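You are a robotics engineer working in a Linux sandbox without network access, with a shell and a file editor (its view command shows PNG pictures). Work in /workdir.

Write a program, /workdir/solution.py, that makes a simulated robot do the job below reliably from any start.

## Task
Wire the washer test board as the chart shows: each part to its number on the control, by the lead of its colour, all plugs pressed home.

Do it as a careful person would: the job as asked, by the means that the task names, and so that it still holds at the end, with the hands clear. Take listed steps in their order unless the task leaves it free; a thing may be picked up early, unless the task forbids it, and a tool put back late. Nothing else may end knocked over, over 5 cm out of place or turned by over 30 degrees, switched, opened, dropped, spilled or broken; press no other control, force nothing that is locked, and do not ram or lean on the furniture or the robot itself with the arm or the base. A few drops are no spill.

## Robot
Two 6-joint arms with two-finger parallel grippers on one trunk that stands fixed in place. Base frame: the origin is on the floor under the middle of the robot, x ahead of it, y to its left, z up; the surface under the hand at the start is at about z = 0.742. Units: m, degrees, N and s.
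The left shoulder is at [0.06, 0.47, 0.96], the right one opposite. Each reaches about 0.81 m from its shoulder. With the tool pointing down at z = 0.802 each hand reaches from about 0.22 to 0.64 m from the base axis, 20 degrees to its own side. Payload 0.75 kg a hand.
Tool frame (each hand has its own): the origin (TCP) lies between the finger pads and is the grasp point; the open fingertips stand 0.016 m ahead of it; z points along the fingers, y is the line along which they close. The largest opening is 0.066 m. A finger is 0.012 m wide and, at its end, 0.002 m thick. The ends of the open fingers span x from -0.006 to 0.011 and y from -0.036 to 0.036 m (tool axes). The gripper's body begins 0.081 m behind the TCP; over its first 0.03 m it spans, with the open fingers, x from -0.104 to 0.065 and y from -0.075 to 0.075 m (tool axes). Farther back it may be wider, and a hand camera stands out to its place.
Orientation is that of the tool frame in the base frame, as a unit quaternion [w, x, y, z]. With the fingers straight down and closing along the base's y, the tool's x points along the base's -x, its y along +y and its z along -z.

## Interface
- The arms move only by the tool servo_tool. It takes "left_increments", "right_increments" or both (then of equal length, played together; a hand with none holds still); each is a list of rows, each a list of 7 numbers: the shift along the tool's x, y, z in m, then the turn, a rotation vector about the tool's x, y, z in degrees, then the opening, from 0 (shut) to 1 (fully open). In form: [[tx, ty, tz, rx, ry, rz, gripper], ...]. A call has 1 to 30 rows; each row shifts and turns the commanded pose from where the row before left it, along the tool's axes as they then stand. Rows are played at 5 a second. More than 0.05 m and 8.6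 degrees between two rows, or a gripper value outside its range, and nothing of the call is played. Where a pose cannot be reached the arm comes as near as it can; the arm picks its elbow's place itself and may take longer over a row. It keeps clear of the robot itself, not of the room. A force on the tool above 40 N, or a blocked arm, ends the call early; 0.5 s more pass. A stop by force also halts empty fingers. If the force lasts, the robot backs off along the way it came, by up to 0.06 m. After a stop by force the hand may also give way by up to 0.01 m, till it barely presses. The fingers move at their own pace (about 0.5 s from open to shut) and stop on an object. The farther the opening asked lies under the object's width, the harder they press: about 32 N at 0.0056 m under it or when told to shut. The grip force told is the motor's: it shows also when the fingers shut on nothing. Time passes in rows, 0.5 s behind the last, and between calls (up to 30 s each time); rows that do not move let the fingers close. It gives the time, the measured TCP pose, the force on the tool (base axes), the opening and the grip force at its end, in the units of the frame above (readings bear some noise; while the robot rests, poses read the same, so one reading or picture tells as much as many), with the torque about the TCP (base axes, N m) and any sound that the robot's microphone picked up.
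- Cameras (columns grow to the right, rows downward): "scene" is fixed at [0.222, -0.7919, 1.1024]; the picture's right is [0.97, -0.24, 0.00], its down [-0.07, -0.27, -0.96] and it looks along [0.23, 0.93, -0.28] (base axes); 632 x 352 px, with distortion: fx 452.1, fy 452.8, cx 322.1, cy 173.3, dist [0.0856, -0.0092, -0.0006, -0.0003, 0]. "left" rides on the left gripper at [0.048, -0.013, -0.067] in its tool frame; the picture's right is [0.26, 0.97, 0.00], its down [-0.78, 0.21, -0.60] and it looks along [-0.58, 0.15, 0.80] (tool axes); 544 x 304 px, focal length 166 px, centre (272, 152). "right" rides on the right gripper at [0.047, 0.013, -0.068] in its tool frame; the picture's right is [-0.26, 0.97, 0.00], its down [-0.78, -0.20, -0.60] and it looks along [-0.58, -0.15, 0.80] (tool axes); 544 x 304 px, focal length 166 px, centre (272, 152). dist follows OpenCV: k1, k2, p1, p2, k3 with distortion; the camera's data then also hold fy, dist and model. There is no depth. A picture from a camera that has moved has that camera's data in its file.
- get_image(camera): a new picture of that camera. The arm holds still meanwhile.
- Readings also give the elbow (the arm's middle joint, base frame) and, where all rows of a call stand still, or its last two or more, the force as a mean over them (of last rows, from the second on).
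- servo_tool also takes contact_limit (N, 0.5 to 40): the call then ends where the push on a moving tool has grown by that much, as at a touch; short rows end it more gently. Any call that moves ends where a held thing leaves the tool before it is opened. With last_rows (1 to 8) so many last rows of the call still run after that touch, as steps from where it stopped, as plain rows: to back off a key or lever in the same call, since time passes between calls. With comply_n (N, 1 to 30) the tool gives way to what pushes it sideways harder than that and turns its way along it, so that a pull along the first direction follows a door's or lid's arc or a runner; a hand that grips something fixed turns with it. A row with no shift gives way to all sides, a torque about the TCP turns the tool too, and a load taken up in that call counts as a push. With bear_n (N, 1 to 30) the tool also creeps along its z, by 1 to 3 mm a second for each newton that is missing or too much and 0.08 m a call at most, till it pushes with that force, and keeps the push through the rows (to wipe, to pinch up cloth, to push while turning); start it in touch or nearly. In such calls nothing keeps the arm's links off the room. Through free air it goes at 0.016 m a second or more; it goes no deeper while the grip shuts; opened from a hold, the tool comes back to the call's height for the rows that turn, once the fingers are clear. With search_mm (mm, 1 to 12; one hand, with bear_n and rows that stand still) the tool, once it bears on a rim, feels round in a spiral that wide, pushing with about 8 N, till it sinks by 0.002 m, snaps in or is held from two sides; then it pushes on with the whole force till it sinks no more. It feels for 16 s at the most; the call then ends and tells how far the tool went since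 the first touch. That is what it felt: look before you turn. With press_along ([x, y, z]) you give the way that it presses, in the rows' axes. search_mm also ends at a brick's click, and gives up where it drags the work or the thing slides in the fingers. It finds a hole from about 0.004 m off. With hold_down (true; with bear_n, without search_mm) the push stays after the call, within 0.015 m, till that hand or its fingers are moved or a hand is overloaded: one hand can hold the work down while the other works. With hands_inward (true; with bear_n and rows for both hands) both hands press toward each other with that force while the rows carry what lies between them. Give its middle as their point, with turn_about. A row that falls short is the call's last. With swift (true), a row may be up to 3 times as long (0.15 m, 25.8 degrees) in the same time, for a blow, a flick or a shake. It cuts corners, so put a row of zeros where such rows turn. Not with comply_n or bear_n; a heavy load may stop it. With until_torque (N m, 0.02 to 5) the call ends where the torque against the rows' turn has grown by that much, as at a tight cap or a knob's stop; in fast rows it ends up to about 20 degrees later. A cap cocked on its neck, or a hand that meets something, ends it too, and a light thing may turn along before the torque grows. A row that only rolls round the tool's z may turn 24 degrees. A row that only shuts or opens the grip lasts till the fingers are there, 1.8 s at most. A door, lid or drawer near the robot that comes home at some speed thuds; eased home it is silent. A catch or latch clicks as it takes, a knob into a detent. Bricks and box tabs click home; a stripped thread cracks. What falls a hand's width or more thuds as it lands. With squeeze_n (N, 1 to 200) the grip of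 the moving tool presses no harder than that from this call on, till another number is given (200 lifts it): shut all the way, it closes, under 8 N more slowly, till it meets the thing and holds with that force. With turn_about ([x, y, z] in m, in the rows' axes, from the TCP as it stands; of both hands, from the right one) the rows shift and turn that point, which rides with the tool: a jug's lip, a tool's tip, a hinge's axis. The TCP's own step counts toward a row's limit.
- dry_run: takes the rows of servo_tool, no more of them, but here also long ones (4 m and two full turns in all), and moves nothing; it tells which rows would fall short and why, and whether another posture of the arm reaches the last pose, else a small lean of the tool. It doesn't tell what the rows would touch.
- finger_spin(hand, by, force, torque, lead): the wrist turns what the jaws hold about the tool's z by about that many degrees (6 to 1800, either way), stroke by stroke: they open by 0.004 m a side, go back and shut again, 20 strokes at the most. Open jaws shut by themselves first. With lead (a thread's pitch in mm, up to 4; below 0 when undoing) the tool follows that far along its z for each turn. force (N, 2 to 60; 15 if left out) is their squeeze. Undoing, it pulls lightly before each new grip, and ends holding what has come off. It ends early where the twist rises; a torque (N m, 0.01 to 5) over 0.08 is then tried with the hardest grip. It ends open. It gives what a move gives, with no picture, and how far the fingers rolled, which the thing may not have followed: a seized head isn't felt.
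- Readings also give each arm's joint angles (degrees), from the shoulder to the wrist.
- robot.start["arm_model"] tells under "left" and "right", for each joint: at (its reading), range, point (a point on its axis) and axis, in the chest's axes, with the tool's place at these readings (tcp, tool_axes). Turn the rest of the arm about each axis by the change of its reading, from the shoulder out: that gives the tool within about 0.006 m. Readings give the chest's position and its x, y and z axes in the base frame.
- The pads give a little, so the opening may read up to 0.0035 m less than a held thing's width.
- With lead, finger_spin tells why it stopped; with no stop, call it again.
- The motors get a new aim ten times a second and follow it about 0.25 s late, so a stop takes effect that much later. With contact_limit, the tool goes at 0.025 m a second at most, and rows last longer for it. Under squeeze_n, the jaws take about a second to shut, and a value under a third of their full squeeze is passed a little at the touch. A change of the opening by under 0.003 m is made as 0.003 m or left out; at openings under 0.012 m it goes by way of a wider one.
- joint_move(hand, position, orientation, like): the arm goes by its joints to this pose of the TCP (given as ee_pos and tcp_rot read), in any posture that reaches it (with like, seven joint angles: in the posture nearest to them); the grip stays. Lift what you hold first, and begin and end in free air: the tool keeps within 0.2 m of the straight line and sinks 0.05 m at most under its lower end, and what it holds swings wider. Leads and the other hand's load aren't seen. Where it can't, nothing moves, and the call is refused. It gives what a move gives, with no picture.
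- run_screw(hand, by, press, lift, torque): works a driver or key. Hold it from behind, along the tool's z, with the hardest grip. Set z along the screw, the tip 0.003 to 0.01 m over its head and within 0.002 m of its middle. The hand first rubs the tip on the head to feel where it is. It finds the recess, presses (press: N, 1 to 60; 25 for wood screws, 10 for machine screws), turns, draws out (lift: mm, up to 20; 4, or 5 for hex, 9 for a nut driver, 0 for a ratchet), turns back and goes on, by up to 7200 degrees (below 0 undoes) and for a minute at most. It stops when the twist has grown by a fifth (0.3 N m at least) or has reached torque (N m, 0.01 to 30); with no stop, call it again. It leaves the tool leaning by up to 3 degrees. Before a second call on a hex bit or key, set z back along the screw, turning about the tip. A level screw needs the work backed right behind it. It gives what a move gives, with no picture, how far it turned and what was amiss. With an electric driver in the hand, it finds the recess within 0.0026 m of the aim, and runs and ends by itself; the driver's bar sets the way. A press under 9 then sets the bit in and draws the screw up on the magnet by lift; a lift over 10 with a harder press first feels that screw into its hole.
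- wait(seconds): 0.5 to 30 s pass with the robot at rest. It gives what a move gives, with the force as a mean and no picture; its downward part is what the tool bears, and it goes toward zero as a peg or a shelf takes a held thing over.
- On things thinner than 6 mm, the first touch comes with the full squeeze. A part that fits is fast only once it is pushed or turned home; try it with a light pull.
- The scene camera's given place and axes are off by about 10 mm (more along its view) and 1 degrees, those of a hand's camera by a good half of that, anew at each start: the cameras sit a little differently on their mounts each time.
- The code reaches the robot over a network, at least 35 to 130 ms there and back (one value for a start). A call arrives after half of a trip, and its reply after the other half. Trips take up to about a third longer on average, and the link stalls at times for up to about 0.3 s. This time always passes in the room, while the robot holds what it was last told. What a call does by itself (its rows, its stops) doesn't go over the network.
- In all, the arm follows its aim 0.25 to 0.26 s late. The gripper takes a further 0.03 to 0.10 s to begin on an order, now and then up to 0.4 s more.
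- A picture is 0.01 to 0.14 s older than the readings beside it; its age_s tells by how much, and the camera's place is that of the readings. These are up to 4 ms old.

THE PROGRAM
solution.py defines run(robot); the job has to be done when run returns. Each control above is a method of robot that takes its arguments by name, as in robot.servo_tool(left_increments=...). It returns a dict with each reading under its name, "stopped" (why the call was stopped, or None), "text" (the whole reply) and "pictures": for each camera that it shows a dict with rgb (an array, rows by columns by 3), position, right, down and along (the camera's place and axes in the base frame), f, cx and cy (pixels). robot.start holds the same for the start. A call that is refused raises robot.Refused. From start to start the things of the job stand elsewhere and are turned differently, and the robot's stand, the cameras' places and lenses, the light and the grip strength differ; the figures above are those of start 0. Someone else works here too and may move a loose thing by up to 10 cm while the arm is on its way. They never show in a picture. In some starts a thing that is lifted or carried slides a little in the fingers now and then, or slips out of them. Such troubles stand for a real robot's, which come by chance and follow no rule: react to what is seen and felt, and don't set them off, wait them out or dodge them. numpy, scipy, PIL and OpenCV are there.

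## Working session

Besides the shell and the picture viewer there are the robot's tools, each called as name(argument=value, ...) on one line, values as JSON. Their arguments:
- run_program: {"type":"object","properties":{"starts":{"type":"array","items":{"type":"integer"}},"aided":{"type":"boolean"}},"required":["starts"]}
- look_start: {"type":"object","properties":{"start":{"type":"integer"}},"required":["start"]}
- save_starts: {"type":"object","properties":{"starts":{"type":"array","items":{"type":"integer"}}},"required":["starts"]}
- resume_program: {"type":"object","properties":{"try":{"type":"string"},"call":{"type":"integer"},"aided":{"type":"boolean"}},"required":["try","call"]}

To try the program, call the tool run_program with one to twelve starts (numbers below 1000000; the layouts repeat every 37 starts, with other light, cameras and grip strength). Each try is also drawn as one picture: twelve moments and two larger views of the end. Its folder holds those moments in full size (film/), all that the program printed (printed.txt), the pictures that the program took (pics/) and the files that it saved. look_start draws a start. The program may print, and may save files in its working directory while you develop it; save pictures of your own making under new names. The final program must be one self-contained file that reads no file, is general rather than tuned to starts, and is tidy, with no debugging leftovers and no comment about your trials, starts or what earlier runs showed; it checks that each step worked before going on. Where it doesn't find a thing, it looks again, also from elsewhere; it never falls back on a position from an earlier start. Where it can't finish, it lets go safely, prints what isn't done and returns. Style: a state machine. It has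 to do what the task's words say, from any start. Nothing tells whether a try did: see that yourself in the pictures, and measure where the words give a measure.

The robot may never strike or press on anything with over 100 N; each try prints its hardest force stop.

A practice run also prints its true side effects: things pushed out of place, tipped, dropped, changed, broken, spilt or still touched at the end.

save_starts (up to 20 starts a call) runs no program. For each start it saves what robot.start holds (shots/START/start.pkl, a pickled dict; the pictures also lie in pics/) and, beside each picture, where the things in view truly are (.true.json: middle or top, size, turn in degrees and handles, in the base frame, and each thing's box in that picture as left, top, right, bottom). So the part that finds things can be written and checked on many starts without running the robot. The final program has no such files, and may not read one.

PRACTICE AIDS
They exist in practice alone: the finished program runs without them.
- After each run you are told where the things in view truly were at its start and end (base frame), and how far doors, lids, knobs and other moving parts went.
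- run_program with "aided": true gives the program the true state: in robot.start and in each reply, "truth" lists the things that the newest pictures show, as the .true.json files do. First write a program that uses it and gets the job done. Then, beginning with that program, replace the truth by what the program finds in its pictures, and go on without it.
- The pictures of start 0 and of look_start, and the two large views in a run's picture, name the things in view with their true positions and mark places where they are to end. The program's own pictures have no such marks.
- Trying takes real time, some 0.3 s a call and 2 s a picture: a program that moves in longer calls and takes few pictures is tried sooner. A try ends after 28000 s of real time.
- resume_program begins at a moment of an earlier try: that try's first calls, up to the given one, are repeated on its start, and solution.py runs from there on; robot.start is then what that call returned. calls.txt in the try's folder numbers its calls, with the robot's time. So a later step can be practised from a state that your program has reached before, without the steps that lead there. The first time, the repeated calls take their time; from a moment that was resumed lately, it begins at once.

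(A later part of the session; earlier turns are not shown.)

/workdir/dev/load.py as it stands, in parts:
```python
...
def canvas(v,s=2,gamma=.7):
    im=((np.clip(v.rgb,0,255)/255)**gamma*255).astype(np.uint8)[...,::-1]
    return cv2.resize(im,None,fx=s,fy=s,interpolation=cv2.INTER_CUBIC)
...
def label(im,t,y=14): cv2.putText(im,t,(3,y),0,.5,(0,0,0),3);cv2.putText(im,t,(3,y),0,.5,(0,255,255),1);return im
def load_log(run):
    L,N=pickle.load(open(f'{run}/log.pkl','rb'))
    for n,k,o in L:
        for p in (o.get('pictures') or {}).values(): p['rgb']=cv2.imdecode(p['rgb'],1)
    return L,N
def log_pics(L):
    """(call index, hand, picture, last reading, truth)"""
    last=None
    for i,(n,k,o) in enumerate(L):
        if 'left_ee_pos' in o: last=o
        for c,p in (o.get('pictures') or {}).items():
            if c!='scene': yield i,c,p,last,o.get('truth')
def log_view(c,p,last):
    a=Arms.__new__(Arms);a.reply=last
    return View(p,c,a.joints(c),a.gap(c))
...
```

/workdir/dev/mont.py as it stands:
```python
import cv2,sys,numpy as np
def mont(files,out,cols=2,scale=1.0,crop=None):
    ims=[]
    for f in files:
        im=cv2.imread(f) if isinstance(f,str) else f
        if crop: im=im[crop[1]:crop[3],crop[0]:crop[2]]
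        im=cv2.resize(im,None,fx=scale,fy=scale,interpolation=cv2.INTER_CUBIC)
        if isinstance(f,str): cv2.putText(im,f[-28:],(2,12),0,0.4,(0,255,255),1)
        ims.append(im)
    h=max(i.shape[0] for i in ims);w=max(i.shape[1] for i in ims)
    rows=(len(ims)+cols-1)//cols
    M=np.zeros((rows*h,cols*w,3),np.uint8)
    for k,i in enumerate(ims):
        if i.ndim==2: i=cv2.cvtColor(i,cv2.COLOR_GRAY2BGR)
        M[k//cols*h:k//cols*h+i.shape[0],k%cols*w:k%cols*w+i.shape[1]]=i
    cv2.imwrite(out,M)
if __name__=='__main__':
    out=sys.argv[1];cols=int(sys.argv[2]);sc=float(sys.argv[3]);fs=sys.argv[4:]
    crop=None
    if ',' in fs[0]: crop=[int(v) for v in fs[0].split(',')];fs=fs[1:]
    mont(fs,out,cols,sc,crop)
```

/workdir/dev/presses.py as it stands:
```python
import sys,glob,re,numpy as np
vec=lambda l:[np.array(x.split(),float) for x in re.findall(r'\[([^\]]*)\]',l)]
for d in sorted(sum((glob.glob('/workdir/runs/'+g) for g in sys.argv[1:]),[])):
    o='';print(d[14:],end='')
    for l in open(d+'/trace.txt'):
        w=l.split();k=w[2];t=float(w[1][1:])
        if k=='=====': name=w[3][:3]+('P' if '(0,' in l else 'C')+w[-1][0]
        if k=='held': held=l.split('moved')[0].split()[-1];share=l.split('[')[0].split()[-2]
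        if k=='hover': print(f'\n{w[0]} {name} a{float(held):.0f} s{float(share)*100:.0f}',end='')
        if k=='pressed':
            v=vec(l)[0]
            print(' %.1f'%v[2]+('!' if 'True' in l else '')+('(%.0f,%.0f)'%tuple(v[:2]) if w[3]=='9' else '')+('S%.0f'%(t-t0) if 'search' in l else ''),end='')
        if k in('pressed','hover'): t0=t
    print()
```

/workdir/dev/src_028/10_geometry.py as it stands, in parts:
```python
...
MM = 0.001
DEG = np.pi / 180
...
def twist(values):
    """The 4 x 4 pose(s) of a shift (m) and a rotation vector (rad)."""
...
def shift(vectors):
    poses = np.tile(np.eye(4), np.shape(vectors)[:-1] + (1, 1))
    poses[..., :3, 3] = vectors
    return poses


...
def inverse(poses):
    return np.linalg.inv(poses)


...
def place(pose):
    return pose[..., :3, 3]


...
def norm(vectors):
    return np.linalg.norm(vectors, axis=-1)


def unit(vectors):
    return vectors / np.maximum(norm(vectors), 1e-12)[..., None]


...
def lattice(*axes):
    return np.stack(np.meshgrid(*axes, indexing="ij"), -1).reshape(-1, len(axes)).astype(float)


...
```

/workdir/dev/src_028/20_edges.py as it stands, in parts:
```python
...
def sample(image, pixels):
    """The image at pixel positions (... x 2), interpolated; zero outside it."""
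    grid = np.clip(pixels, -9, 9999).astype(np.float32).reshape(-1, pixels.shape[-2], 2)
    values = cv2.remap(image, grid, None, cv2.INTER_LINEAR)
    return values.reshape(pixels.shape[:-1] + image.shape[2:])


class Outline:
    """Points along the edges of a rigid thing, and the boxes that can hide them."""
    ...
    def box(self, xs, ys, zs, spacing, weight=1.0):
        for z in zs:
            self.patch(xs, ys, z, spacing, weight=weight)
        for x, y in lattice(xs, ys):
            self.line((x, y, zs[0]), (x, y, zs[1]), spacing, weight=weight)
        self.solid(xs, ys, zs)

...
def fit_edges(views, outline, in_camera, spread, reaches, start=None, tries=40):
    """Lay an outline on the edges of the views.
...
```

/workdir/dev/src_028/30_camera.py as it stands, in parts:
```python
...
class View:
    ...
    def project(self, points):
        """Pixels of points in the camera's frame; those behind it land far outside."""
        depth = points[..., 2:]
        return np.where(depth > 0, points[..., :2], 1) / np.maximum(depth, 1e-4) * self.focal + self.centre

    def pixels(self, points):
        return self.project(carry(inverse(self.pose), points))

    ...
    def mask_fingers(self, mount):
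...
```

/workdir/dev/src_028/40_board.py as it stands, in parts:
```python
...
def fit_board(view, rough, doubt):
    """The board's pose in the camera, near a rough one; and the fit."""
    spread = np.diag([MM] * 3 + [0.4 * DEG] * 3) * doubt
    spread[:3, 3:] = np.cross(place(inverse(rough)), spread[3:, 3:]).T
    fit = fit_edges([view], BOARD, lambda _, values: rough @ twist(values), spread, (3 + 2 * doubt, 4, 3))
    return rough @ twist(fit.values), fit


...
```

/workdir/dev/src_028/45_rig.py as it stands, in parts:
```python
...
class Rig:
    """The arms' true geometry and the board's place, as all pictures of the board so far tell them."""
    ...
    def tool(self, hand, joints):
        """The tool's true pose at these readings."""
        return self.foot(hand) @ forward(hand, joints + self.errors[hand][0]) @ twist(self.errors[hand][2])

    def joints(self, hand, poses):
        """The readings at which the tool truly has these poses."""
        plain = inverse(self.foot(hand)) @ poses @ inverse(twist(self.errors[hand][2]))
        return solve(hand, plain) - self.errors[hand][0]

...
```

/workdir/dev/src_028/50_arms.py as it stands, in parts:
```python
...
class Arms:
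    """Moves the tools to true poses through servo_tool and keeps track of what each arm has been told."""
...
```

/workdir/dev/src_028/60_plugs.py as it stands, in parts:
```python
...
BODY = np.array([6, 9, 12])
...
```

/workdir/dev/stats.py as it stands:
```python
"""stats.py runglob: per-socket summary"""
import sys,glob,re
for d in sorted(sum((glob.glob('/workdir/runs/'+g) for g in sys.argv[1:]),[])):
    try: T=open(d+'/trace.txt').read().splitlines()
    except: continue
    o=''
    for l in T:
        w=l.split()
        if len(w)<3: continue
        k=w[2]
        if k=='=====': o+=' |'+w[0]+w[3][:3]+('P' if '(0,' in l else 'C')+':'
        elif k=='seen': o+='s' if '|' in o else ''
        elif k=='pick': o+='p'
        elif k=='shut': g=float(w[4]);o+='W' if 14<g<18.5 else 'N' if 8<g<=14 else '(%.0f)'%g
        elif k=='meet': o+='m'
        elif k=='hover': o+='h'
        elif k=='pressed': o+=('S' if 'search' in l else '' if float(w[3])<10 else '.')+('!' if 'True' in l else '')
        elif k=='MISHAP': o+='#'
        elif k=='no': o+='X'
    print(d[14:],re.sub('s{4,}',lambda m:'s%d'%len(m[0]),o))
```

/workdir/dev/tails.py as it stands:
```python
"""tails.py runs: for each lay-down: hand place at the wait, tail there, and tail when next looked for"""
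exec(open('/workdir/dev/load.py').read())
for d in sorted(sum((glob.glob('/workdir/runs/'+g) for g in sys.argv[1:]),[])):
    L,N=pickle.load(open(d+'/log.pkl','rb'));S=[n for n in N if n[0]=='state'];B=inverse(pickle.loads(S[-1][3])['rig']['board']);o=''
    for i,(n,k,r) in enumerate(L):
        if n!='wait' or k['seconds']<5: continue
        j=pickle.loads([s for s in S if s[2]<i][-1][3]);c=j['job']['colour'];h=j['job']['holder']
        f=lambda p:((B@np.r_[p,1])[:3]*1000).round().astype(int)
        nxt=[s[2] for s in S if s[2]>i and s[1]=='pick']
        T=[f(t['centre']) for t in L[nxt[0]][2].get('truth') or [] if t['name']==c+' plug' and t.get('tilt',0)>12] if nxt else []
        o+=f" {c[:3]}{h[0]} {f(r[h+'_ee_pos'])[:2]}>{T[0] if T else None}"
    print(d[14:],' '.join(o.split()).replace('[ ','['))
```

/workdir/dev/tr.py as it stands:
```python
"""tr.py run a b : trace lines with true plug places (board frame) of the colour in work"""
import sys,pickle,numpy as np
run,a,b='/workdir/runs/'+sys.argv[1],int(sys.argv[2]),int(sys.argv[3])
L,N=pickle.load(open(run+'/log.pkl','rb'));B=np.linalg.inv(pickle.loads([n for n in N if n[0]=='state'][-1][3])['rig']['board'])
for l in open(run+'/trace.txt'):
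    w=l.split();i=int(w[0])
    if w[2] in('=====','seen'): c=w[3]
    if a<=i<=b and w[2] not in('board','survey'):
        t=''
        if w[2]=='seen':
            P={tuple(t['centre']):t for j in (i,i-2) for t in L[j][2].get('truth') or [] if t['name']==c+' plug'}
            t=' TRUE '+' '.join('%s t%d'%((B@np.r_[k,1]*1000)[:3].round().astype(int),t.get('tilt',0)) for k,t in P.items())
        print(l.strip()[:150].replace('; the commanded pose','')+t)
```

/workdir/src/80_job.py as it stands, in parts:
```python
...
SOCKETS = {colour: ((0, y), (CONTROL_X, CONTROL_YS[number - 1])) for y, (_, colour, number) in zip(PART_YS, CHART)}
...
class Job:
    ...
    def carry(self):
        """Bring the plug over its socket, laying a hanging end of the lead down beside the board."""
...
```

```bash
cd /workdir && python3 dev/stats.py '029_*'; python3 dev/tails.py '029_*'; python3 dev/presses.py '029_*' | sed 's/(-\?[0-9],-\?[0-9])//g' | grep -v '^[0-9]* [a-z]*[PC][lr] a[0-9]* s[0-9]* [0-9. ]*![0-9. ]*!$'
```

```text
029_start43  |47greP:sppWmWWh.!.! |99greC:sppWmWWh..!.! |151yelP:sppWmWWh.!.! |202yelC:sppNmNWhS..!.! |260redP:sppWmWhS.!.! |308redC:sppWmWWh..!.! |364blaP:sppWmWhS..!.! |411blaC:ssppNmNWhShShSm(21)WWh.!.! |551bluC:sppWmWh.!.! |596bluP:sppWmWWh.!.!
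029_start47  |47greP:sppWmWWh.!.! |101greC:sppWmWWh..!.! |152yelP:sppWmWWh.!.! |199yelC:sppNmWh.!.! |240redP:sppWmWh.!.! |282redC:sppWmWWhS...!.! |337blaP:sppWmWh..!.! |383blaC:sppWmNWh.!.! |430bluC:sppWmWhS...!.! |480bluP:spp# |499bluP:sppNmWWh.!.!
029_start54  |47greP:sppWmWWh...!.! |100greC:sppWmWWh..!.! |150yelP:sppWmWWh..!.! |204yelC:sppWmWh...!.! |251redP:sppWmWh.!.! |306redC:ssppNmNWhShS............!.! |406blaP:sppWmWh.!.! |448blaC:s10ppNmNWh.!.! |556bluC:sppWmWh.!.! |602bluP:sppNmNWh.!.!
029_start57  |47greP:sppWm(20)WWh..!.! |105greC:sppWmWWh..!.! |156yelP:sppWmWWh.!.! |209yelC:sppWmNWh...!.! |261redP:sppWmWh..!.! |309redC:sppWmNWh.!.! |354blaP:sppWmWh..!.! |399blaC:ssppWmWWh.!.! |461bluC:sppWmWh..!.! |504bluP:sppWmWWh.!.!
029_start59  |47greP:spp(19) |69greP:spp(0) |86greP:sppWmWWh.!.! |137greC:sppWmW(21)WhS.hShShSmNWhShShShSmNWhShShShSmNWhShShShSX |501greC:ssppNmNWhShShShSmNWhShShS.hSmWWhShShShSmWWhShShShSX |861greC:spp(23) |884yelP:sppWmWWh..!.! |938yelC:ssppWmWWh.!.! |998redP:sppWmWh..!.! |1045redC:ssppWmWWh...!.! |1108blaP:sppWm# |1129blaP:s7ppWmWh.!.! |1209blaC:sppNmWh.!.! |1253bluP:sppWmWWh.!.! |1306bluC:sppNmNWh..!.! |1359greC:sppWmWWhSm#m#m#X#X#X#X#X#X#X#X#X#X# |1451blaP:s9 |1511blaC:s9 |1571blaC:s9 |1631greC:spp |1642greC:sppWmWWhShShShSmWWhS.hShShSmNWhSmWWhSX |1911blaP:sssppWmWWhS.!.! |1978blaC:ssppNmNmWWh..!.!
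029_start64  |47greP:sppWmWWh.!.! |95greC:s7pp |163greC:sppWmWWh..!.! |221yelP:sppWm(19)WWh...!.! |279yelC:spp(5) |297yelC:sppWmWh...........!.! |366redP:sppWmWh..!.! |412redC:ssppWmWWhShS..... |501redC:ssppWmNWh.........!.! |576blaP:sppWmWh.!.! |621blaC:ssppWmWWh..!.! |682bluC:sppWmWh..!.! |730bluP:sppNmWWh..!.!
029_start73  |47greP:sppWmWWh..!.! |97greC:sppWmWWh.!.! |150yelP:sppWmWWhS.......!.! |224yelC:sppNmNWh.!.! |278redP:sppWmWh.!.! |325redC:sppWmNWh..!.! |375blaP:sppWm(19)Wh..!.! |427blaC:sssppWmWhSh.!.! |503bluP:sppWmWWh.!.! |556bluC:ssppWmNWh..!.!
029_start43 grer [-9 -402]>[90 -318 -39] yell [-3 415]>[28 401 -30] redl [-26 391]>[45 260 -36] blar [-8 -430]>[-1 -271 -31] blur [68 -387]>[83 -257 -39]
029_start47 grer [-7 -394]>[87 -319 -39] yell [2 417]>[33 396 -35] redl [1 386]>[-1 223 -36] blar [-10 -420]>[65 -327 -40] blur [93 -374]>[128 -203 -30]
029_start54 grer [-9 -391]>[-1 -267 -40] yell [-7 426]>[8 345 -40] redl [-8 396]>[-35 209 -35] blar [-8 -421]>[6 -241 -36] blur [94 -376]>[121 -200 -30]
029_start57 grer [6 -391]>[91 -277 -39] redl [-2 397]>[-4 296 -33] blar [2 -416]>[116 -255 -39] blur [102 -368]>[189 -230 -35]
029_start59 grer [-28 -405]>[60 -337 -38] yell [19 419]>[-29 254 -37] redl [17 391]>[14 194 -31] blar [-29 -433]>[-8 -403 -35] blul [2 316]>[-35 234 -29]
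029_start64 yell [1 423]>[35 353 -35] redl [-3 391]>[-21 203 -35] blar [-8 -421]>[-8 -223 -34] blur [94 -374]>[134 -204 -31]
029_start73 grer [-24 -396]>[73 -295 -41] yell [-3 425]>[43 397 -36] redl [16 396]>[3 261 -33] blar [-2 -424]>[157 -220 -41] blul [1 325]>[-8 236 -37]
029_start43
247 yelCl a50 s63 0.6 0.8 0.9 6.9S18 7.3 9.3! 9.4!
296 redPl a26 s57 0.3 0.3 0.5 5.6S19 9.5! 9.8!
399 blaPr a30 s64 -2.1 0.2 0.3 5.9S14 6.3 7.9! 8.0!
467 blaCr a52 s74 0.3 0.4 0.2 1.8S19
482 blaCr a65 s75 0.1 0.6 0.6 1.5S19
498 blaCr a70 s66 0.4 0.4 0.3 1.3S19
029_start47
323 redCl a42 s66 -2.8 -2.2 0.4 4.6S19 2.5 4.1 7.7! 7.6!
466 bluCr a31 s66 -0.3 -0.3 -0.2 4.7S18 5.3 7.2 9.0! 9.2!
547 bluPr a29 s67 -0.6 3.2 7.8! 8.1!
029_start54
356 redCl a45 s78 -0.5 -0.5 -0.3 0.0S19
369 redCl a48 s76 -3.2 -0.3 -0.3 3.5S19 3.1 3.9 4.7 5.4 6.0 5.6 8.2 8.6 8.7 8.7 4.8 6.4! 6.5!
029_start57
029_start59
193 greCr a59 s67 -1.6 -1.6 -2.0 3.9S18 -10.0
209 greCr a63 s68 -15.3 -15.4 -16.8 -0.7S14
224 greCr a63 s66 -14.4 -14.5 -11.8 0.2S19
239 greCr a68 s66 -22.0 -22.0 -25.0 -0.5S13
277 greCr a56 s69 -16.0 -16.3 -19.8 -0.7S14
292 greCr a57 s69 -26.0 -23.0 -19.4 -0.4S13
307 greCr a56 s69 -34.0 -34.0 -30.0 -1.9S14
322 greCr a57 s67 -18.2 -17.8 -18.2 -0.7S14
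361 greCr a59 s66 -16.1 -16.4 -15.2 -0.5S20
376 greCr a65 s65 -16.2 -14.6 -13.7 -0.5S13
391 greCr a64 s66 -24.0 -24.0 -19.9 -0.5S14
406 greCr a65 s67 -16.0 -15.9 -14.1 -0.0S20
443 greCr a67 s66 -14.2 -13.9 -13.8 0.6S19
458 greCr a58 s68 -19.1 -20.0 -19.5 -0.4S20
473 greCr a55 s68 -17.1 -17.3 -20.0 -0.8S14
488 greCr a55 s67 -22.0 -22.0 -22.0 -0.8S13
557 greCr a59 s66 -18.8 -18.9 -19.1 -0.3S13
572 greCr a59 s68 -18.6 -18.6 -17.1 -0.6S20
587 greCr a58 s69 -24.0 -24.0 -23.0 -0.6S14
602 greCr a58 s69 -30.0 -30.0 -26.0 -0.7S14
638 greCr a56 s73 -19.9 -20.0 -22.0 -0.9S13
653 greCr a56 s66 -19.0 -19.1 -20.0 -0.9S13
668 greCr a57 s72 -12.8 -12.8 -9.3 4.0S19 -15.1
684 greCr a64 s70 -10.6 -11.0 -12.4 1.4S18
721 greCr a58 s69 -16.7 -16.9 -16.4 0.2S20
736 greCr a64 s66 -14.5 -14.4 -13.8 -0.2S13
749 greCr a63 s68 -2.9 -2.9 -3.0 0.1S18
764 greCr a69 s69 -24.0 -24.0 -26.0 -5.2S13
803 greCr a59 s70 -7.4 -7.4 -11.4 0.9S19
818 greCr a69 s67 -26.0 -26.0 -26.0 -2.4S13
833 greCr a69 s73 -22.0 -23.0 -23.0 -2.2S13
848 greCr a69 s75 -21.0 -21.0 -23.0 -0.4S13
1409 greCr a60 s57 -0.3 -0.2 -0.2 1.6S19
1687 greCr a60 s68 -1.2 -1.8 -0.4 1.2S18
1702 greCr a67 s62 -19.6 -19.6 -21.0 -0.7S13
1717 greCr a67 s66 -20.0 -20.0 -17.0 -0.7S14
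1732 greCr a68 s68 -9.5 -9.7 -11.2 -0.7S13
1774 greCr a60 s66 -1.6 -1.6 -0.4 4.5S19 -10.4
1790 greCr a59 s52 -26.0 -26.0 -26.0 -0.8S13
1805 greCr a68 s58 -16.6 -17.5 -16.5 -0.6S13
1822 greCr a69 s64 -9.2 -8.3 -8.4 -0.2S13
1858 greCr a58 s69 -14.5 -14.5 -12.7 1.0S19
1897 greCr a58 s66 -13.5 -13.6 -13.4 0.9S19
1967 blaPr a35 s64 -0.3 -0.3 -0.3 5.8S15 8.1! 8.4!
029_start64
466 redCl a55 s78 -3.5 0.3 0.3 0.4S19
480 redCl a56 s79 -2.4 0.1 -0.0 3.6S19 3.6 3.7 4.0 4.3 4.4
673 blaCr a34 s68 -0.7 0.5 3.9 6.7 9.3! 9.4!
775 bluPr a29 s67 -0.0 0.3 3.6 7.0 8.7! 8.7!
029_start73
196 yelPl a25 s77 -0.0 -0.0 -0.1 2.9S18 3.3 4.1 5.3 6.9 7.2 7.2 9.2! 9.3!
480 blaCl a31 s65 0.4 0.4 0.6 1.1S19
```

```bash
cd /workdir; python3 dev/tr.py 029_start59 183 232 | cut -c1-130; python3 - <<'E'
import pickle
L,N=pickle.load(open('/workdir/runs/029_start59/log.pkl','rb'))
for i in range(193,214):
    n,k,o=L[i]
    if n=='servo_tool': print(i,len(k['right_increments']),{a:b for a,b in k.items() if 'incr' not in a and 'along' not in a},o['right_ee_pos'],o['right_joint angles'],o['right_contact_force'],[l[:150] for l in o['text'].splitlines() if not l.startswith(('left','right','time','chest'))])
E
```

```text
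186 t304 held right 0.673 66.9 [8.2 15.2] 58.9 moved [0.3 0.5] -1.15
193 t311 hover [-0.1 0.6 -2.8 0.2 0.1 -0.3] [52 67 41 -63 45 86]
194 t313 pressed 2 False [-1.8 1.2 -1.6 -0.2 -0.4 0.0] [-6.6 -9.8 3.6]
195 t313 pressed 9 False [-1.8 1.2 -1.6 -0.4 -0.4 0.1] [-5.1 -6.0 2.7]
196 t316 pressed 9 False [-2.2 2.4 -2.0 -0.7 -0.7 -0.1] [0.0 -0.4 0.7]
198 t334 STOP out of reach
198 t334 pressed 9 search False [-2.9 0.2 3.9 -1.3 -3.1 -0.2] [0.8 4.3 11.7]
199 t336 STOP stopped in row 1 (right hand): the force on the tool changed by as much as was asked now lies on the row's line, as 
200 t336 held right 0.597 59.4 [7.5 13.9] 60.4 moved [-0.7 -1.2] 1.47
201 t339 pressed 13 False [-4.6 5.0 -10.0 -1.2 0.4 -0.3] [3.8 4.5 -0.8]
203 t340 held right 0.697 75.3 [7.9 13.5] 63.1 moved [0.4 -0.4] 2.68
203 t340 depth -10.4
205 t342 held right 0.675 73 [7.8 13.6] 62.9 moved [-0.0 0.1] -0.164
209 t346 blocked [0.2 0.6 5.6]
209 t346 hover [-0.3 0.6 -8.7 0.0 -0.3 -0.1] [53 67 44 -71 44 94]
210 t348 pressed 2 False [-3.7 3.8 -15.3 -1.4 -1.4 -0.0] [-6.8 -8.6 3.3]
211 t348 pressed 9 False [-3.7 3.8 -15.4 -1.4 -1.5 -0.0] [-6.8 -8.4 3.1]
212 t351 pressed 9 False [-4.7 5.5 -16.8 -1.7 -1.6 -0.2] [0.6 1.5 1.2]
214 t365 STOP out of reach
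214 t365 pressed 9 search False [-6.2 6.6 -0.7 -1.7 -2.2 -0.3] [-4.2 -5.7 5.9]
215 t366 STOP stopped in row 1 (right hand): the force on the tool changed by as much as was asked now lies on the row's line, as 
216 t366 held right 0.667 73 [8.0 13.4] 63.6 moved [0.2 -0.2] 0.728
218 t369 held right 0.698 76.2 [7.7 13.8] 63.4 moved [-0.3 0.4] -0.239
218 t369 depth 0
220 t371 held right 0.664 72.6 [8.2 13.5] 63.4 moved [0.4 -0.3] 0.016
224 t375 blocked [1.5 1.5 10.4]
224 t375 hover [-1.8 1.4 -13.5 -0.5 -0.5 0.0] [53 67 44 -72 44 95]
225 t376 pressed 2 False [-3.0 1.9 -14.4 -0.9 -1.3 0.1] [-2.5 -2.3 2.7]
226 t376 pressed 9 False [-3.0 1.9 -14.5 -0.9 -1.3 0.1] [-2.6 -3.0 2.6]
227 t379 pressed 9 False [-2.9 1.7 -11.8 -0.9 -1.2 0.1] [-2.5 -3.4 0.8]
229 t398 STOP out of reach
229 t398 pressed 9 search False [-5.5 3.3 0.2 -1.9 -3.1 -0.1] [-0.1 1.8 10.0]
230 t399 STOP stopped in row 1 (right hand): the force on the tool changed by as much as was asked now lies on the row's line, as 
231 t399 held right 0.687 82.4 [8.1 12.6] 68.3 moved [-0.1 -0.9] 4.88
193 1 {} [0.5863, 0.0043, 0.818] [52.2, 67.4, 0.0, 41.3, -62.6, 45.0, 85.9] [-2.7, -3.2, 0.1] []
194 4 {} [0.5878, 0.005, 0.8168] [52.2, 68.1, 0.0, 40.4, -63.3, 45.0, 86.8] [-6.6, -9.8, 3.6] []
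195 1 {} [0.5878, 0.005, 0.8168] [52.2, 68.1, 0.0, 40.4, -63.3, 45.0, 87.0] [-5.1, -6.0, 2.7] []
196 10 {} [0.5881, 0.0061, 0.8172] [52.2, 68.1, 0.0, 40.5, -63.7, 44.7, 87.5] [0.0, -0.4, 0.7] []
197 1 {} [0.5881, 0.0061, 0.8171] [52.2, 68.1, 0.0, 40.5, -63.7, 44.6, 87.5] [1.5, 0.1, 0.6] []
198 4 {'bear_n': 9, 'search_mm': 4} [0.5891, 0.0037, 0.8116] [52.3, 68.0, 0.0, 43.5, -70.4, 43.2, 94.8] [0.8, 4.3, 11.7] ['the right tool went since the first touch: [-0.0004, -0.0034, -0.0048]']
199 1 {'contact_limit': 0.5} [0.5891, 0.0037, 0.8116] [52.3, 68.0, 0.0, 43.4, -70.5, 43.3, 94.9] [-2.9, -4.1, 2.7] ["stopped in row 1 (right hand): the force on the tool changed by as much as was asked; the commanded pose now lies on the row's line, as far along as t"]
201 15 {} [0.5908, 0.0089, 0.8237] [52.1, 68.2, 0.0, 39.0, -62.9, 44.7, 86.4] [3.8, 4.5, -0.8] []
202 1 {} [0.5909, 0.0077, 0.8243] [52.1, 68.1, 0.0, 39.1, -63.0, 45.0, 86.0] [7.7, 9.3, 0.3] []
204 2 {} [0.5836, 0.003, 0.8403] [52.4, 64.3, 0.0, 42.8, -60.8, 46.2, 83.3] [4.6, 6.5, -0.1] []
206 6 {} [0.5894, 0.005, 0.8339] [52.6, 66.1, 0.0, 43.5, -70.3, 44.7, 93.3] [1.3, 0.4, 2.9] []
207 1 {} [0.589, 0.0044, 0.8256] [52.6, 66.9, 0.0, 43.6, -71.1, 44.5, 94.5] [-0.1, 0.7, 2.3] []
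208 1 {} [0.5884, 0.0042, 0.8243] [52.7, 66.9, 0.0, 43.9, -71.7, 44.4, 95.0] [1.3, 1.4, 1.7] []
209 1 {} [0.5875, 0.0042, 0.8232] [52.7, 66.9, 0.0, 44.0, -71.5, 44.4, 94.4] [-3.8, -5.3, 3.2] []
210 2 {} [0.5904, 0.0074, 0.8297] [52.7, 67.1, 0.0, 43.1, -72.5, 44.1, 96.0] [-6.8, -8.6, 3.3] []
211 1 {} [0.5904, 0.0074, 0.8298] [52.7, 67.1, 0.0, 43.1, -72.5, 44.1, 96.0] [-6.8, -8.4, 3.1] []
212 10 {} [0.5912, 0.0091, 0.8311] [52.7, 67.3, 0.0, 42.6, -72.3, 44.0, 95.8] [0.6, 1.5, 1.2] []
213 1 {} [0.5914, 0.0093, 0.8313] [52.7, 67.3, 0.0, 42.6, -72.6, 43.9, 96.1] [-1.1, -1.2, 1.2] []
```

```bash
cd /workdir && cat > dev/seat.py <<'E'
"""seat.py run colour P|C : timeline of the true height/tilt of a seated plug"""
exec(open('/workdir/dev/load.py').read())
for a in sys.argv[1:]:
    run,col,w=a.split(':')
    L,N=pickle.load(open(f'runs/{run}/log.pkl','rb'));S=[n for n in N if n[0]=='state'];B=inverse(pickle.loads(S[-1][3])['rig']['board'])
    z0=min(t['centre'][2] for t in L[0][2]['truth'] if 'plug' in t['name']);s=SOCKETS[col][w=='C'];last=None;out=a
    for i,(n,k,o) in enumerate(L):
        for l in o.get('text','').splitlines():
            if l.startswith('heard') and last and 'snap' not in l: out+=f' <{i} {l[7:11]}>'
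        if not o.get('pictures'): continue
        for t in o.get('truth') or []:
            if t['name']==col+' plug':
                p=(B@np.r_[t['centre'],1])[:3]/MM
                if norm(p[:2]-s)<14 and p[2]<25:
                    v=(round((t['centre'][2]-z0)/MM),t.get('tilt'))
                    if v!=last: out+=f" {i}{[x[1] for x in S if x[2]<i][-1]}:{v[0]}/{v[1]}"
                    last=v
    print(out)
E
python3 dev/seat.py 029_start54:yellow:C 029_start47:black:P 029_start43:black:P; python3 dev/tr.py 029_start54 240 252 | cut -c1-110;  python3 dev/tr.py 029_start54 352 406 | grep -v "held\|STOP" | cut -c1-100; python3 dev/tr.py 029_start64 330 366 | grep -v "held\|STOP"| cut -c1-100; grep -h STOP runs/029_*/trace.txt | cut -d' ' -f10- | sed 's/[0-9]\+/N/g' | sort | uniq -c
```

```text
029_start54:yellow:C 253find:55/3 363insert:55/4
029_start47:black:P 385find:51/0 401hand_over:52/6 420insert:53/5 433find:53/4 473insert:53/3
029_start43:black:P 405insert:55/1 413find:53/4 439hand_over:53/3 474insert:53/2 505insert:53/1
241 t386 hover [0.2 0.2 -3.6 0.3 -0.1 -0.1] [51 61 47 -50 57 82]
242 t386 pressed 2 False [0.3 1.1 1.1 -0.2 -0.3 -0.1] [-2.4 0.4 5.9]
243 t388 pressed 9 False [0.1 1.2 1.1 0.0 -0.8 -0.3] [-0.6 1.7 14.9]
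244 t390 pressed 9 False [-0.0 0.2 4.2 0.1 -0.5 -0.4] [-3.8 -2.6 11.1]
245 t393 pressed 13 False [0.1 0.5 6.5 0.1 -0.4 -0.1] [-5.8 -4.9 17.1]
246 t396 pressed 19 False [0.2 0.3 6.6 0.1 -0.7 -0.3] [-5.6 -6.4 21]
247 t399 pressed 24 True [0.1 0.6 7.9 0.5 -0.7 -0.4] [-6.6 -5.7 24]
248 t402 pressed 18 True [0.0 0.8 8.1 0.5 -0.7 -0.4] [-3.9 -1.4 22]
251 t408 ===== red (0, 72) left
356 t583 hover [-0.1 -1.0 -3.5 0.1 0.0 0.0] [50 58 51 -46 45 65]
357 t584 pressed 2 False [4.0 -6.9 -0.5 0.2 -0.2 0.7] [-2.4 0.3 5.5]
358 t586 pressed 9 False [3.9 -6.7 -0.5 0.1 -0.3 0.8] [-0.2 -1.7 12.1]
359 t588 pressed 9 False [3.8 -6.8 -0.3 -0.1 -0.3 0.7] [-3.6 0.4 15.2]
361 t607 pressed 9 search False [1.9 -7.0 0.0 0.3 -1.4 0.9] [2.9 -4.9 9.3]
365 t609 depth 0
369 t613 hover [-0.4 0.7 -4.0 0.1 -0.2 -0.3] [51 57 55 -53 42 73]
370 t614 pressed 2 False [-4.0 3.1 -3.2 -0.0 -0.9 -0.3] [-4.0 6.8 6.4]
371 t615 pressed 9 False [-4.4 5.1 -0.3 -0.4 -0.7 -0.7] [-2.5 3.5 13.5]
372 t618 pressed 9 False [-4.6 5.1 -0.3 -0.4 -0.6 -0.6] [-5.2 5.8 15.1]
374 t637 pressed 9 search False [-4.2 0.4 3.5 0.7 -1.9 0.5] [-5.9 4.7 11.3]
377 t642 pressed 13 False [-3.7 0.2 3.1 -0.5 8.7 -0.2] [-2.1 2.2 17.1]
378 t645 pressed 19 False [-4.2 0.4 3.9 -0.6 8.8 -0.4] [1.0 -2.2 19.9]
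379 t648 pressed 24 False [-5.0 0.7 4.7 -0.5 8.8 -0.3] [-1.2 2.8 22]
380 t651 pressed 28 False [-5.5 1.1 5.4 -0.7 8.8 -0.2] [2.6 -2.9 24]
381 t654 pressed 16 False [-5.7 0.2 6.0 -0.7 8.7 -0.1] [-5.0 6.0 19.3]
383 t657 depth 4.32
389 t662 regrip 17 [0.0 -50 -0.0] [51 58 56 -58 41 77]
390 t666 pressed 13 False [-0.4 0.7 5.6 -0.1 0.1 -0.4] [1.6 -2.7 13.1]
391 t669 pressed 19 False [-0.2 1.0 8.2 -0.2 0.2 -0.7] [-3.4 0.2 18.3]
392 t672 pressed 24 False [-0.3 1.2 8.6 -0.3 -0.3 -0.6] [-2.4 2.2 26]
393 t675 pressed 28 False [-0.3 1.3 8.7 -0.3 -0.2 -0.6] [-1.7 -0.5 28]
394 t678 pressed 16 False [0.0 1.0 8.7 -0.3 -0.1 -0.6] [-6.6 3.4 18.2]
400 t686 regrip 17 [-0.0 -45 -0.0] [50 59 51 -46 44 66]
401 t690 pressed 13 False [-0.4 -0.0 4.8 -0.3 -0.6 0.1] [0.9 -2.8 16.2]
402 t693 pressed 19 True [-0.2 0.3 6.4 -0.6 -0.7 0.2] [2.7 -4.0 18.7]
403 t695 pressed 18 True [-0.2 0.2 6.5 -0.6 -0.7 -0.0] [0.3 -2.2 22]
406 t700 ===== black (0, -144) right
333 t503 hover [0.2 -0.9 -3.5 0.3 0.1 -0.1] [50 61 49 -52 53 84]
334 t504 pressed 2 False [-0.3 0.3 1.9 -0.0 -0.2 -0.0] [-8.5 -8.4 6.7]
335 t505 pressed 9 False [-0.4 0.1 3.9 0.1 -0.4 0.0] [-6.0 -5.6 12.2]
336 t508 pressed 13 False [-0.5 0.1 6.3 0.5 -0.4 0.3] [-3.9 -0.6 16.9]
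337 t511 pressed 19 False [-0.7 0.1 6.4 0.6 -0.6 0.3] [-11.0 -8.1 25]
338 t514 pressed 24 False [-0.5 0.3 7.6 0.7 -0.6 0.2] [-7.4 -6.3 26]
339 t517 pressed 28 False [-0.7 0.5 7.8 0.7 -0.8 -0.0] [-4.4 0.7 32]
340 t520 pressed 16 False [-0.6 0.7 7.8 0.7 -0.7 0.1] [-10.0 -5.7 22]
342 t523 depth 6.17
347 t530 blocked [-1.0 -0.7 -2.9]
348 t531 regrip 20.3 [-9.2 -34 -29] [42 55 56 -18.2 38 30]
349 t535 pressed 13 False [1.3 -0.7 4.8 0.3 0.3 0.8] [5.5 5.8 10.6]
350 t538 pressed 19 False [1.5 -0.9 5.0 0.3 0.5 1.1] [6.7 6.8 15.6]
351 t541 pressed 24 False [2.9 -1.7 5.8 0.5 0.6 1.0] [6.8 7.2 20]
352 t544 pressed 28 False [2.9 -1.8 5.8 0.6 0.7 1.1] [7.4 7.6 21]
353 t548 pressed 16 False [2.7 -0.8 6.1 0.5 0.5 0.6] [-2.6 -0.4 15.1]
361 t557 regrip 20.1 [-7.9 -29 -29] [42 58 48 -12.6 47 25]
362 t561 pressed 13 True [1.1 -1.2 6.1 0.4 -0.2 0.3] [2.4 2.2 13.8]
363 t564 pressed 18 True [1.2 -1.4 6.6 0.3 -0.2 0.6] [-0.1 1.2 16.6]
366 t569 ===== red (0, 72) left
     52 
      2 it sank and bears again, or is held from two sides; the commanded pose is now the measured one
      1 the arm was blocked; the commanded pose is now the measured one
     47 the force on the tool changed by as much as was asked; the commanded pose now lies on the row's line, as far along as the tool got
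     13 the force on the tool passed its limit at N N (the readings are from after the stop); the commanded pose is now the measured one
      1 the held thing left the tool; the commanded pose is now the measured one
```

```bash
cd /workdir && cat > dev/sock.py <<'E'
"""sock.py out run:colour:P|C:a:b:n ... : n nearest crops of a socket between log indices"""
exec(open('/workdir/dev/load.py').read())
ims=[]
for a in sys.argv[2:]:
    run,col,w,i0,i1,n=a.split(':')
    L,N=load_log('runs/'+run);S=[x for x in N if x[0]=='state'];rig=Rig();vars(rig).update(pickle.loads(S[-1][3])['rig'])
    P=carry(rig.board,np.array([[*SOCKETS[col][w=='C'],10]])*MM);F=[]
    for i,c,p,last,_ in log_pics(L):
        if int(i0)<=i<=int(i1):
            v=log_view(c,p,last);v.mask_fingers(rig.mount[c]);v.pose=rig.tool(c,v.joints)@rig.mount[c];px=v.pixels(P)
            if sample(v.clear,px)[0]>.99: F.append((norm(place(v.pose)-P[0]),i,v,px[0]))
    for d,i,v,px in sorted(sorted(F,key=lambda f:f[0])[:int(n)],key=lambda f:f[1]):
        h=int(7/d);im=cv2.getRectSubPix(canvas(v,1),(2*h,2*h),tuple(map(float,px)))
        ims.append(label(cv2.resize(im,(250,250),interpolation=cv2.INTER_CUBIC),f'{run[9:]}:{i}'))
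mont(ims,sys.argv[1],5)
E
python3 dev/sock.py view/a.png 029_start54:yellow:C:230:241:1 029_start54:yellow:C:250:700:9 029_start43:black:P:400:700:5 029_start54:red:C:350:402:5
```

```text
(no output)
```

View /workdir/view/a.png

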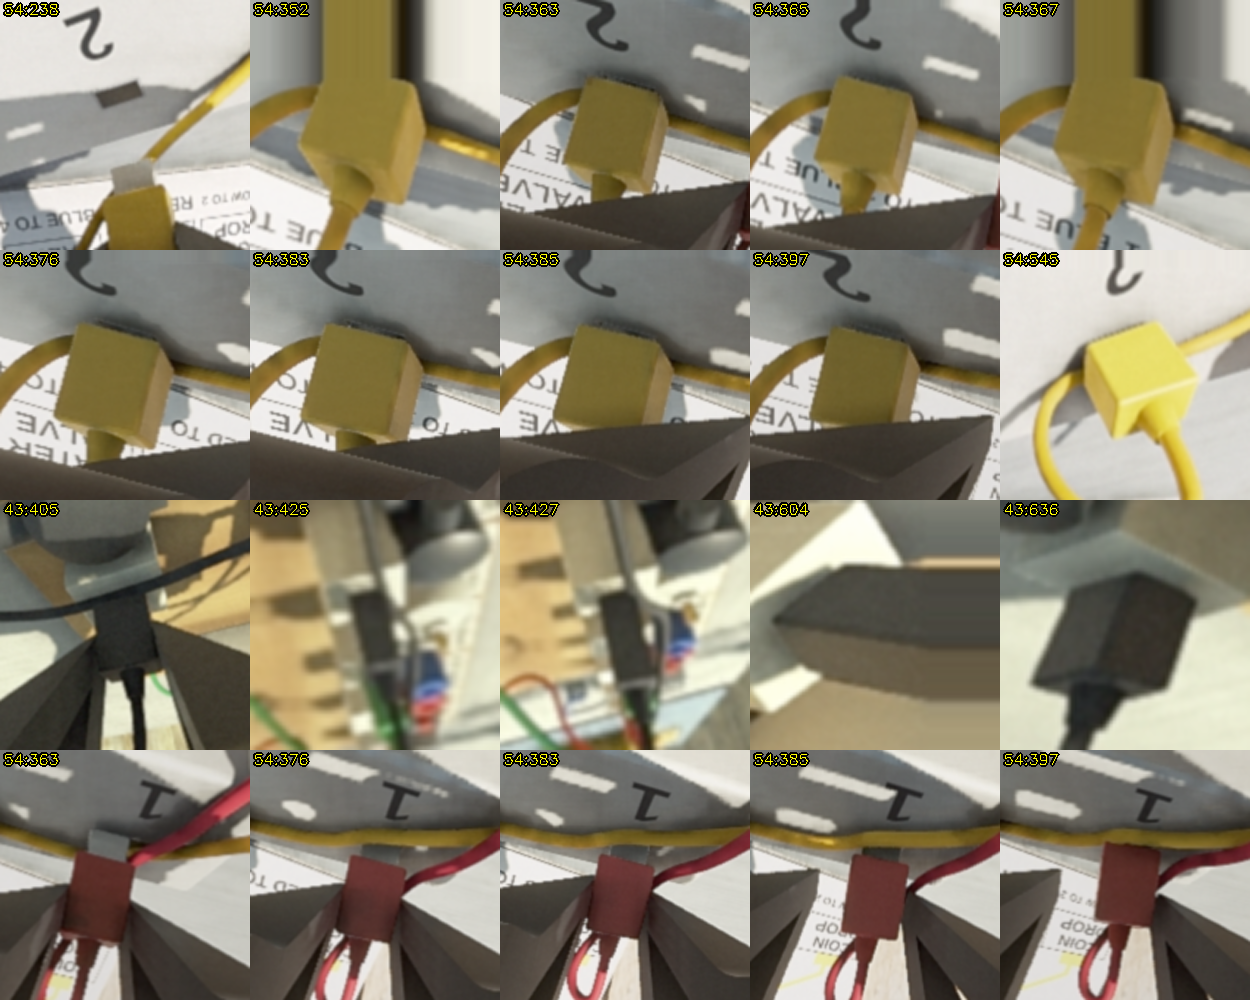

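```bash
cd /workdir && cat src/20_edges.py | sed -n 1,139p; sed -n 1,60p src/30_camera.py
```

```text
# ---------------------------------------------------------------- fitting models to pictures

def sample(image, pixels):
    """The image at pixel positions (... x 2), interpolated; zero outside it."""
    grid = np.clip(pixels, -9, 9999).astype(np.float32).reshape(-1, pixels.shape[-2], 2)
    values = cv2.remap(image, grid, None, cv2.INTER_LINEAR)
    return values.reshape(pixels.shape[:-1] + image.shape[2:])


class Outline:
    """Points along the edges of a rigid thing, and the boxes that can hide them."""

    def __init__(self):
        self.rows = np.zeros((0, 10))
        self.solids = np.zeros((0, 2, 3))

    def line(self, start, end, spacing, dark=(0, 0, 0), weight=1.0):
        """An edge (mm); dark points to its darker side, where that is known."""
        start, end = np.array(start, float), np.array(end, float)
        count = max(1, round(norm(end - start) / spacing))
        step = (end - start) / count
        rows = [np.r_[(start + (i + 0.5) * step) * MM, step * MM, np.array(dark) * MM, weight]
                for i in range(count)]
        self.rows = np.vstack([self.rows, rows])

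    def patch(self, xs, ys, z, spacing, darkness=0, weight=1.0):
        """A level rectangle that is darker (1) or lighter (-1) than its ground."""
        for i, inward in ((0, darkness), (1, -darkness)):
            self.line((xs[i], ys[0], z), (xs[i], ys[1], z), spacing, inward * X, weight)
            self.line((xs[0], ys[i], z), (xs[1], ys[i], z), spacing, inward * Y, weight)

    def solid(self, xs, ys, zs):
        corners = np.array([xs, ys, zs], float).T + [[0.05], [-0.05]]
        self.solids = np.vstack([self.solids, [corners * MM]])

    def box(self, xs, ys, zs, spacing, weight=1.0):
        for z in zs:
            self.patch(xs, ys, z, spacing, weight=weight)
        for x, y in lattice(xs, ys):
            self.line((x, y, zs[0]), (x, y, zs[1]), spacing, weight=weight)
        self.solid(xs, ys, zs)

    def hidden(self, points, eye):
        """Which points lie behind one of the solids, seen from the eye."""
        rays = (eye - points + 1e-9)[:, None, None]
        spans = (self.solids[None] - points[:, None, None]) / rays
        enter, leave = spans.min(2).max(-1), spans.max(2).min(-1)
        return ((enter < leave) & (leave > 0) & (enter < 1)).any(1)


def find_edges(view, pixels, normals, darker, reach, keep=4):
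    """Offsets and strengths of the sharpest edges across each pixel."""
    steps = np.arange(-reach - 1, reach + 1.1, 0.5)
    track = pixels[:, None] + steps[:, None] * normals[:, None]
    aside = (normals[:, ::-1] * [1, -1])[:, None]
    profile = sum(sample(view.rgb, track + k * aside) for k in (-1, 0, 1)) / 3
    slope = profile[:, 2:] - profile[:, :-2]
    size = norm(slope)
    before, peak, after = size[:, :-2], size[:, 1:-1], size[:, 2:]
    contrast = norm(slope[:, 1:-1] / (profile[:, 2:-2] + 25))
    strength = contrast ** 2 / (contrast ** 2 + 0.1 ** 2)
    strength *= (peak > before) & (peak >= after) & (sample(view.clear, track[:, 2:-2]) > 0.99)
    strength *= slope[:, 1:-1].sum(-1) * darker[:, None] <= 0
    offset = steps[2:-2] + 0.25 * (after - before) / np.maximum(2 * peak - before - after, 1e-6)
    best = np.argsort(-strength, 1)[:, :keep]
    return np.clip(np.take_along_axis(offset, best, 1), -99, 99), np.take_along_axis(strength, best, 1)


def edge_terms(view, outline, poses, reach):
    """Edge candidates for the visible outline at poses[0], and how it moves with the other poses."""
    points = outline.rows[:, :3]
    pixels = view.project(carry(poses[0], points))
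    shown = (sample(view.clear, pixels) > 0.99) & ~outline.hidden(points, place(inverse(poses[0])))
    if not shown.any():
        return None
    rows, points, pixels = outline.rows[shown], points[shown], pixels[shown]
    along = view.project(carry(poses[0], points + rows[:, 3:6] * 0.1)) - pixels
    normals = unit(along[:, ::-1] * [1, -1])
    darkward = view.project(carry(poses[0], points + rows[:, 6:9] * 0.1)) - pixels
    darker = np.sign((darkward * normals).sum(1).round(6))
    moves = ((view.project(carry(poses[1:], points)) - pixels) * normals).sum(-1).T
    weights = rows[:, 9] * np.minimum(1, 4 * norm(along))
    return (moves, weights, *find_edges(view, pixels, normals, darker, reach))


class Fit:
    """Parameters of a model, the share of its edges that were met, and what those tell."""

    def __init__(self, values, share=0.0, met=0.0, information=None):
        self.values, self.share, self.met, self.information = values, share, met, information


def fit_edges(views, outline, in_camera, spread, reaches, start=None, tries=40):
    """Lay an outline on the edges of the views.

    in_camera(view, values) gives the model's poses in the camera for rows of parameters, which are
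    expected about zero with the covariance spread @ spread.T.
    """
    count = spread.shape[1]
    state = np.zeros(count) if start is None else np.linalg.lstsq(spread, start, rcond=None)[0]
    random = np.random.default_rng(0)
    for reach in reaches:
        nudged = (state + np.vstack([np.zeros(count), np.eye(count) * 0.01])) @ spread.T
        terms = [edge_terms(view, outline, in_camera(view, nudged), reach) for view in views]
        terms = [term for term in terms if term]
        if not terms:
            return Fit(spread @ state)
        moves, weights, offsets, strengths = (np.concatenate(part) for part in zip(*terms))
        moves = moves / 0.01
        steps = random.normal(size=(tries, count)) * np.linspace(0, 1.5, tries)[:, None]
        steps /= np.maximum(1, np.abs(steps @ moves.T).mean(1) * 2 / reach)[:, None]
        for blur in np.r_[np.geomspace(max(1, reach / 4), 0.7, 8), 0.7, 0.7]:
            misses = offsets - (steps @ moves.T)[..., None]
            votes = strengths * np.exp(-0.5 * np.minimum((misses / blur) ** 2, 60))
            belief = votes * (0.5 * weights / blur ** 2 / (votes.sum(-1) + 0.2))[..., None]
            information = (moves.T * belief.sum(-1)[:, None]) @ moves
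            pull = (belief * misses).sum(-1) @ moves - (state + steps)
            steps += np.linalg.solve(information + np.eye(count), pull[..., None])[..., 0]
        met = votes.max(-1) @ weights
        best = np.argmax(met - 0.5 * norm(state + steps) ** 2)
        state, tries = state + steps[best], max(4, tries // 4)
    scale = np.linalg.pinv(spread)
    return Fit(spread @ state, met[best] / weights.sum(), met[best], scale.T @ information[best] @ scale)


def climb(score, starts, spread, rounds=6, brood=60):
    """Random hill climbing from each row of starts; gives the rows and scores, best first."""
    random = np.random.default_rng(0)
    rows = np.arange(len(starts))
    for size in np.geomspace(1, 0.25, rounds):
        steps = random.normal(size=(len(starts), brood, len(spread))) * spread * size
        steps[:, 0] = 0
        trials = starts[:, None] + steps
        scores = score(trials.reshape(-1, len(spread))).reshape(-1, brood)
        starts = trials[rows, scores.argmax(1)]
    order = np.argsort(-scores.max(1))
    return starts[order], scores.max(1)[order]


# ---------------------------------------------------------------- hand cameras

# Convex pieces of one finger: tool x, distance from the gripping face, tool z (mm).
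FINGER_PIECES = [
    [(8.5, 0, 16.8), (-0.5, -0.5, 15.5), (8.5, 2, 16), (-25, 6, -50), (-24, 7, -56), (20, 4.5, -38),
     (20, 25.5, -38), (-25, 25.5, -50), (19.5, 7, -57)],
    [(x, y, z) for x, z in ((19.5, -37), (24.2, -41.9), (26.4, -44.6), (27.5, -47.1), (27.6, -50.3),
                            (26.3, -53.2), (24.2, -55.6), (19.5, -57.5)) for y in (5.5, 26)],
    [(x, y, z) for x in (19.5, -19) for y in (7, 26) for z in (-56, -74)],
]


def finger_outline(gap, length):
    """The outer edges of both fingers, over the given share of their length."""
    outline = Outline()
    for side in (1, -1):
        for start, end, dark in (((8.5, 1.7, 16), (17.9, 21.1, -30), -X),
                                 ((-0.5, -0.3, 15.2), (-22, 5.7, -42), side * Y)):
            start, end = ((np.array(point) + Y * gap / MM / 2) * [1, side, 1] for point in (start, end))
            outline.line(start, start + (end - start) * length, 1.5, dark)
    return outline


def picture_pose(picture):
    pose = shift(picture["position"])
    axes = np.array([picture["right"], picture["down"], picture["along"]]).T
    pose[:3, :3] = Rotation.from_matrix(axes).as_matrix()
    return pose


class View:
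    """One picture of a hand camera, with the state of its arm."""

    def __init__(self, picture, hand, joints, gap):
        self.hand, self.joints, self.gap = hand, joints, gap
        self.focal = picture["f"]
        self.centre = np.array([picture["cx"], picture["cy"]]) - 0.5
        self.rgb = cv2.GaussianBlur(np.asarray(picture["rgb"], np.float32), (0, 0), 0.6)
        self.clear = np.pad(np.ones(np.array(self.rgb.shape[:2]) - 6, np.float32), 3)
        self.pose = self.told_pose = picture_pose(picture)
        logs = np.log(self.rgb + 8)
        self.light = logs.mean(-1)
        self.chroma = logs[..., ::2] - logs[..., 1:2]
        self.chroma -= self.grey_point()
        self.maps = {}

    def grey_point(self):
        """The colour cast: the commonest nearly neutral chroma."""
        chroma = self.chroma[::4, ::4][self.light[::4, ::4] > 4]
        grey = np.zeros(2, np.float32)
        for width in (0.15, 0.12, 0.1, 0.08, 0.08):
            weights = np.exp(-0.5 * (norm(chroma - grey) / width) ** 2)
            grey = weights @ chroma / (weights.sum() + 1)
        return grey

    def project(self, points):
        """Pixels of points in the camera's frame; those behind it land far outside."""
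        depth = points[..., 2:]
```

```bash
cd /workdir && cat > dev/t_seat.py <<'E'
exec(open('/workdir/dev/load.py').read())
if 'seat_gap' not in dir():
  def seat_gap(view, board, socket):
    body = Outline()
    body.box(*((-half, half) for half in BODY - 0.3), 1.5)
    spread = np.diag([0.4 * MM, 0.4 * MM, 3 * MM, 2 * DEG, 2 * DEG, 2 * DEG])
    mouth = board @ shift(np.array([*socket, -4]) * MM)
    fit = fit_edges([view], body, lambda _, values: mouth @ twist(values) @ shift(17.5 * MM * Z), spread, (7, 4, 3))
    return fit.values[2] + 1.5 * MM, fit
R=[]
for d in sorted(sum((glob.glob('/workdir/runs/'+g) for g in sys.argv[1:]),[])):
    L,N=load_log(d);S=[x for x in N if x[0]=='state'];z0=np.median([t['centre'][2] for t in L[0][2]['truth'] if 'plug' in t['name']])
    for i,c,p,last,tr in log_pics(L):
        st=pickle.loads([x for x in S if x[2]<max(i,1)][-1][3])
        if not st['job']['seated']: continue
        rig=Rig();vars(rig).update(st['rig']);v=None
        a=Arms.__new__(Arms);a.reply=last;eye=place(inverse(rig.board)@rig.tool(c,a.joints(c))@rig.mount[c])
        for so in st['job']['seated']:
            P=np.array([*so,12])*MM;dist=norm(eye-P);el=np.arcsin(unit(eye-P)[2])/DEG
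            if dist>.17 or el>60: continue
            if v is None:
                v=log_view(c,p,last);v.mask_fingers(rig.mount[c]);v.pose=rig.tool(c,v.joints)@rig.mount[c];b0=inverse(v.pose)@rig.board;b,bf=fit_board(v,b0,1)
            if sample(v.clear,v.project(carry(b,P+lattice((-6,6),(-9,9),(-12,14))*MM))).min()<.99: continue
            T=[t for t in tr if 'plug' in t['name'] and norm(carry(inverse(rig.board),np.array([t['centre']]))[0]-P)<.015]
            if not T: continue
            g,f=seat_gap(v,b,so);g0,f0=seat_gap(v,b0,so)
            R.append((int(d.split('start')[1]),i,so[0],so[1],dist/MM,el,(T[0]['centre'][2]-z0)/MM-51.5,g/MM,g0/MM,f.share,bf.share,bf.met))
R=np.array(R);pickle.dump(R,open('/tmp/seat.pkl','wb'))
for lo,hi in((0,20),(20,30),(30,40),(40,50),(50,60)):
  for d0,d1 in((0,120),(120,170)):
    m=(R[:,5]>lo)&(R[:,5]<=hi)&(R[:,4]>d0)&(R[:,4]<=d1)&(R[:,9]>.45)
    if m.sum()>2: print(lo,d0,m.sum(),np.percentile(R[m,7]-R[m,6],[2,16,50,84,98]).round(1),np.percentile(R[m,8]-R[m,6],[2,16,50,84,98]).round(1))
print(R[R[:,6]>1][:25].round(1))
E
python3 dev/t_seat.py '029_start4*' 029_start54 029_start64 029_start73 029_start57 028_start3[89] 028_start7*
```

```text
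0 0 10 [-0.9 -0.2  0.2  0.6  0.9] [-1.2 -0.6  0.1  0.5  0.8]
0 120 10 [-0.8 -0.5 -0.3  0.5  0.8] [-1.3 -1.  -0.6  0.4  0.4]
20 0 12 [-0.8 -0.6  0.3  0.7  1.7] [-0.6 -0.5 -0.2  0.3  1.1]
20 120 15 [-1.3 -0.7 -0.2  1.1  1.8] [-0.8 -0.7 -0.6  0.3  0.9]
30 120 48 [-1.6 -0.5  0.3  1.2  1.5] [-1.2 -0.6  0.1  0.9  1.3]
40 0 5 [-2.6 -2.3 -0.5  0.1  0.4] [-1.6 -1.6 -0.2  0.3  0.7]
40 120 41 [-1.  -0.5  0.3  1.2  1.7] [-0.8 -0.4  0.   0.8  1.4]
[[  38.   588.   134.7 -104.   124.1   17.3    1.5    1.7    1.8    0.5    0.3   50.7]
 [  54.   365.   134.7   52.   103.3   26.5    3.5    2.7    2.9    0.7    0.4   80.1]
 [  54.   545.   134.7   52.   110.    43.1    3.5    1.4    1.9    0.7    0.4  125.7]]
```

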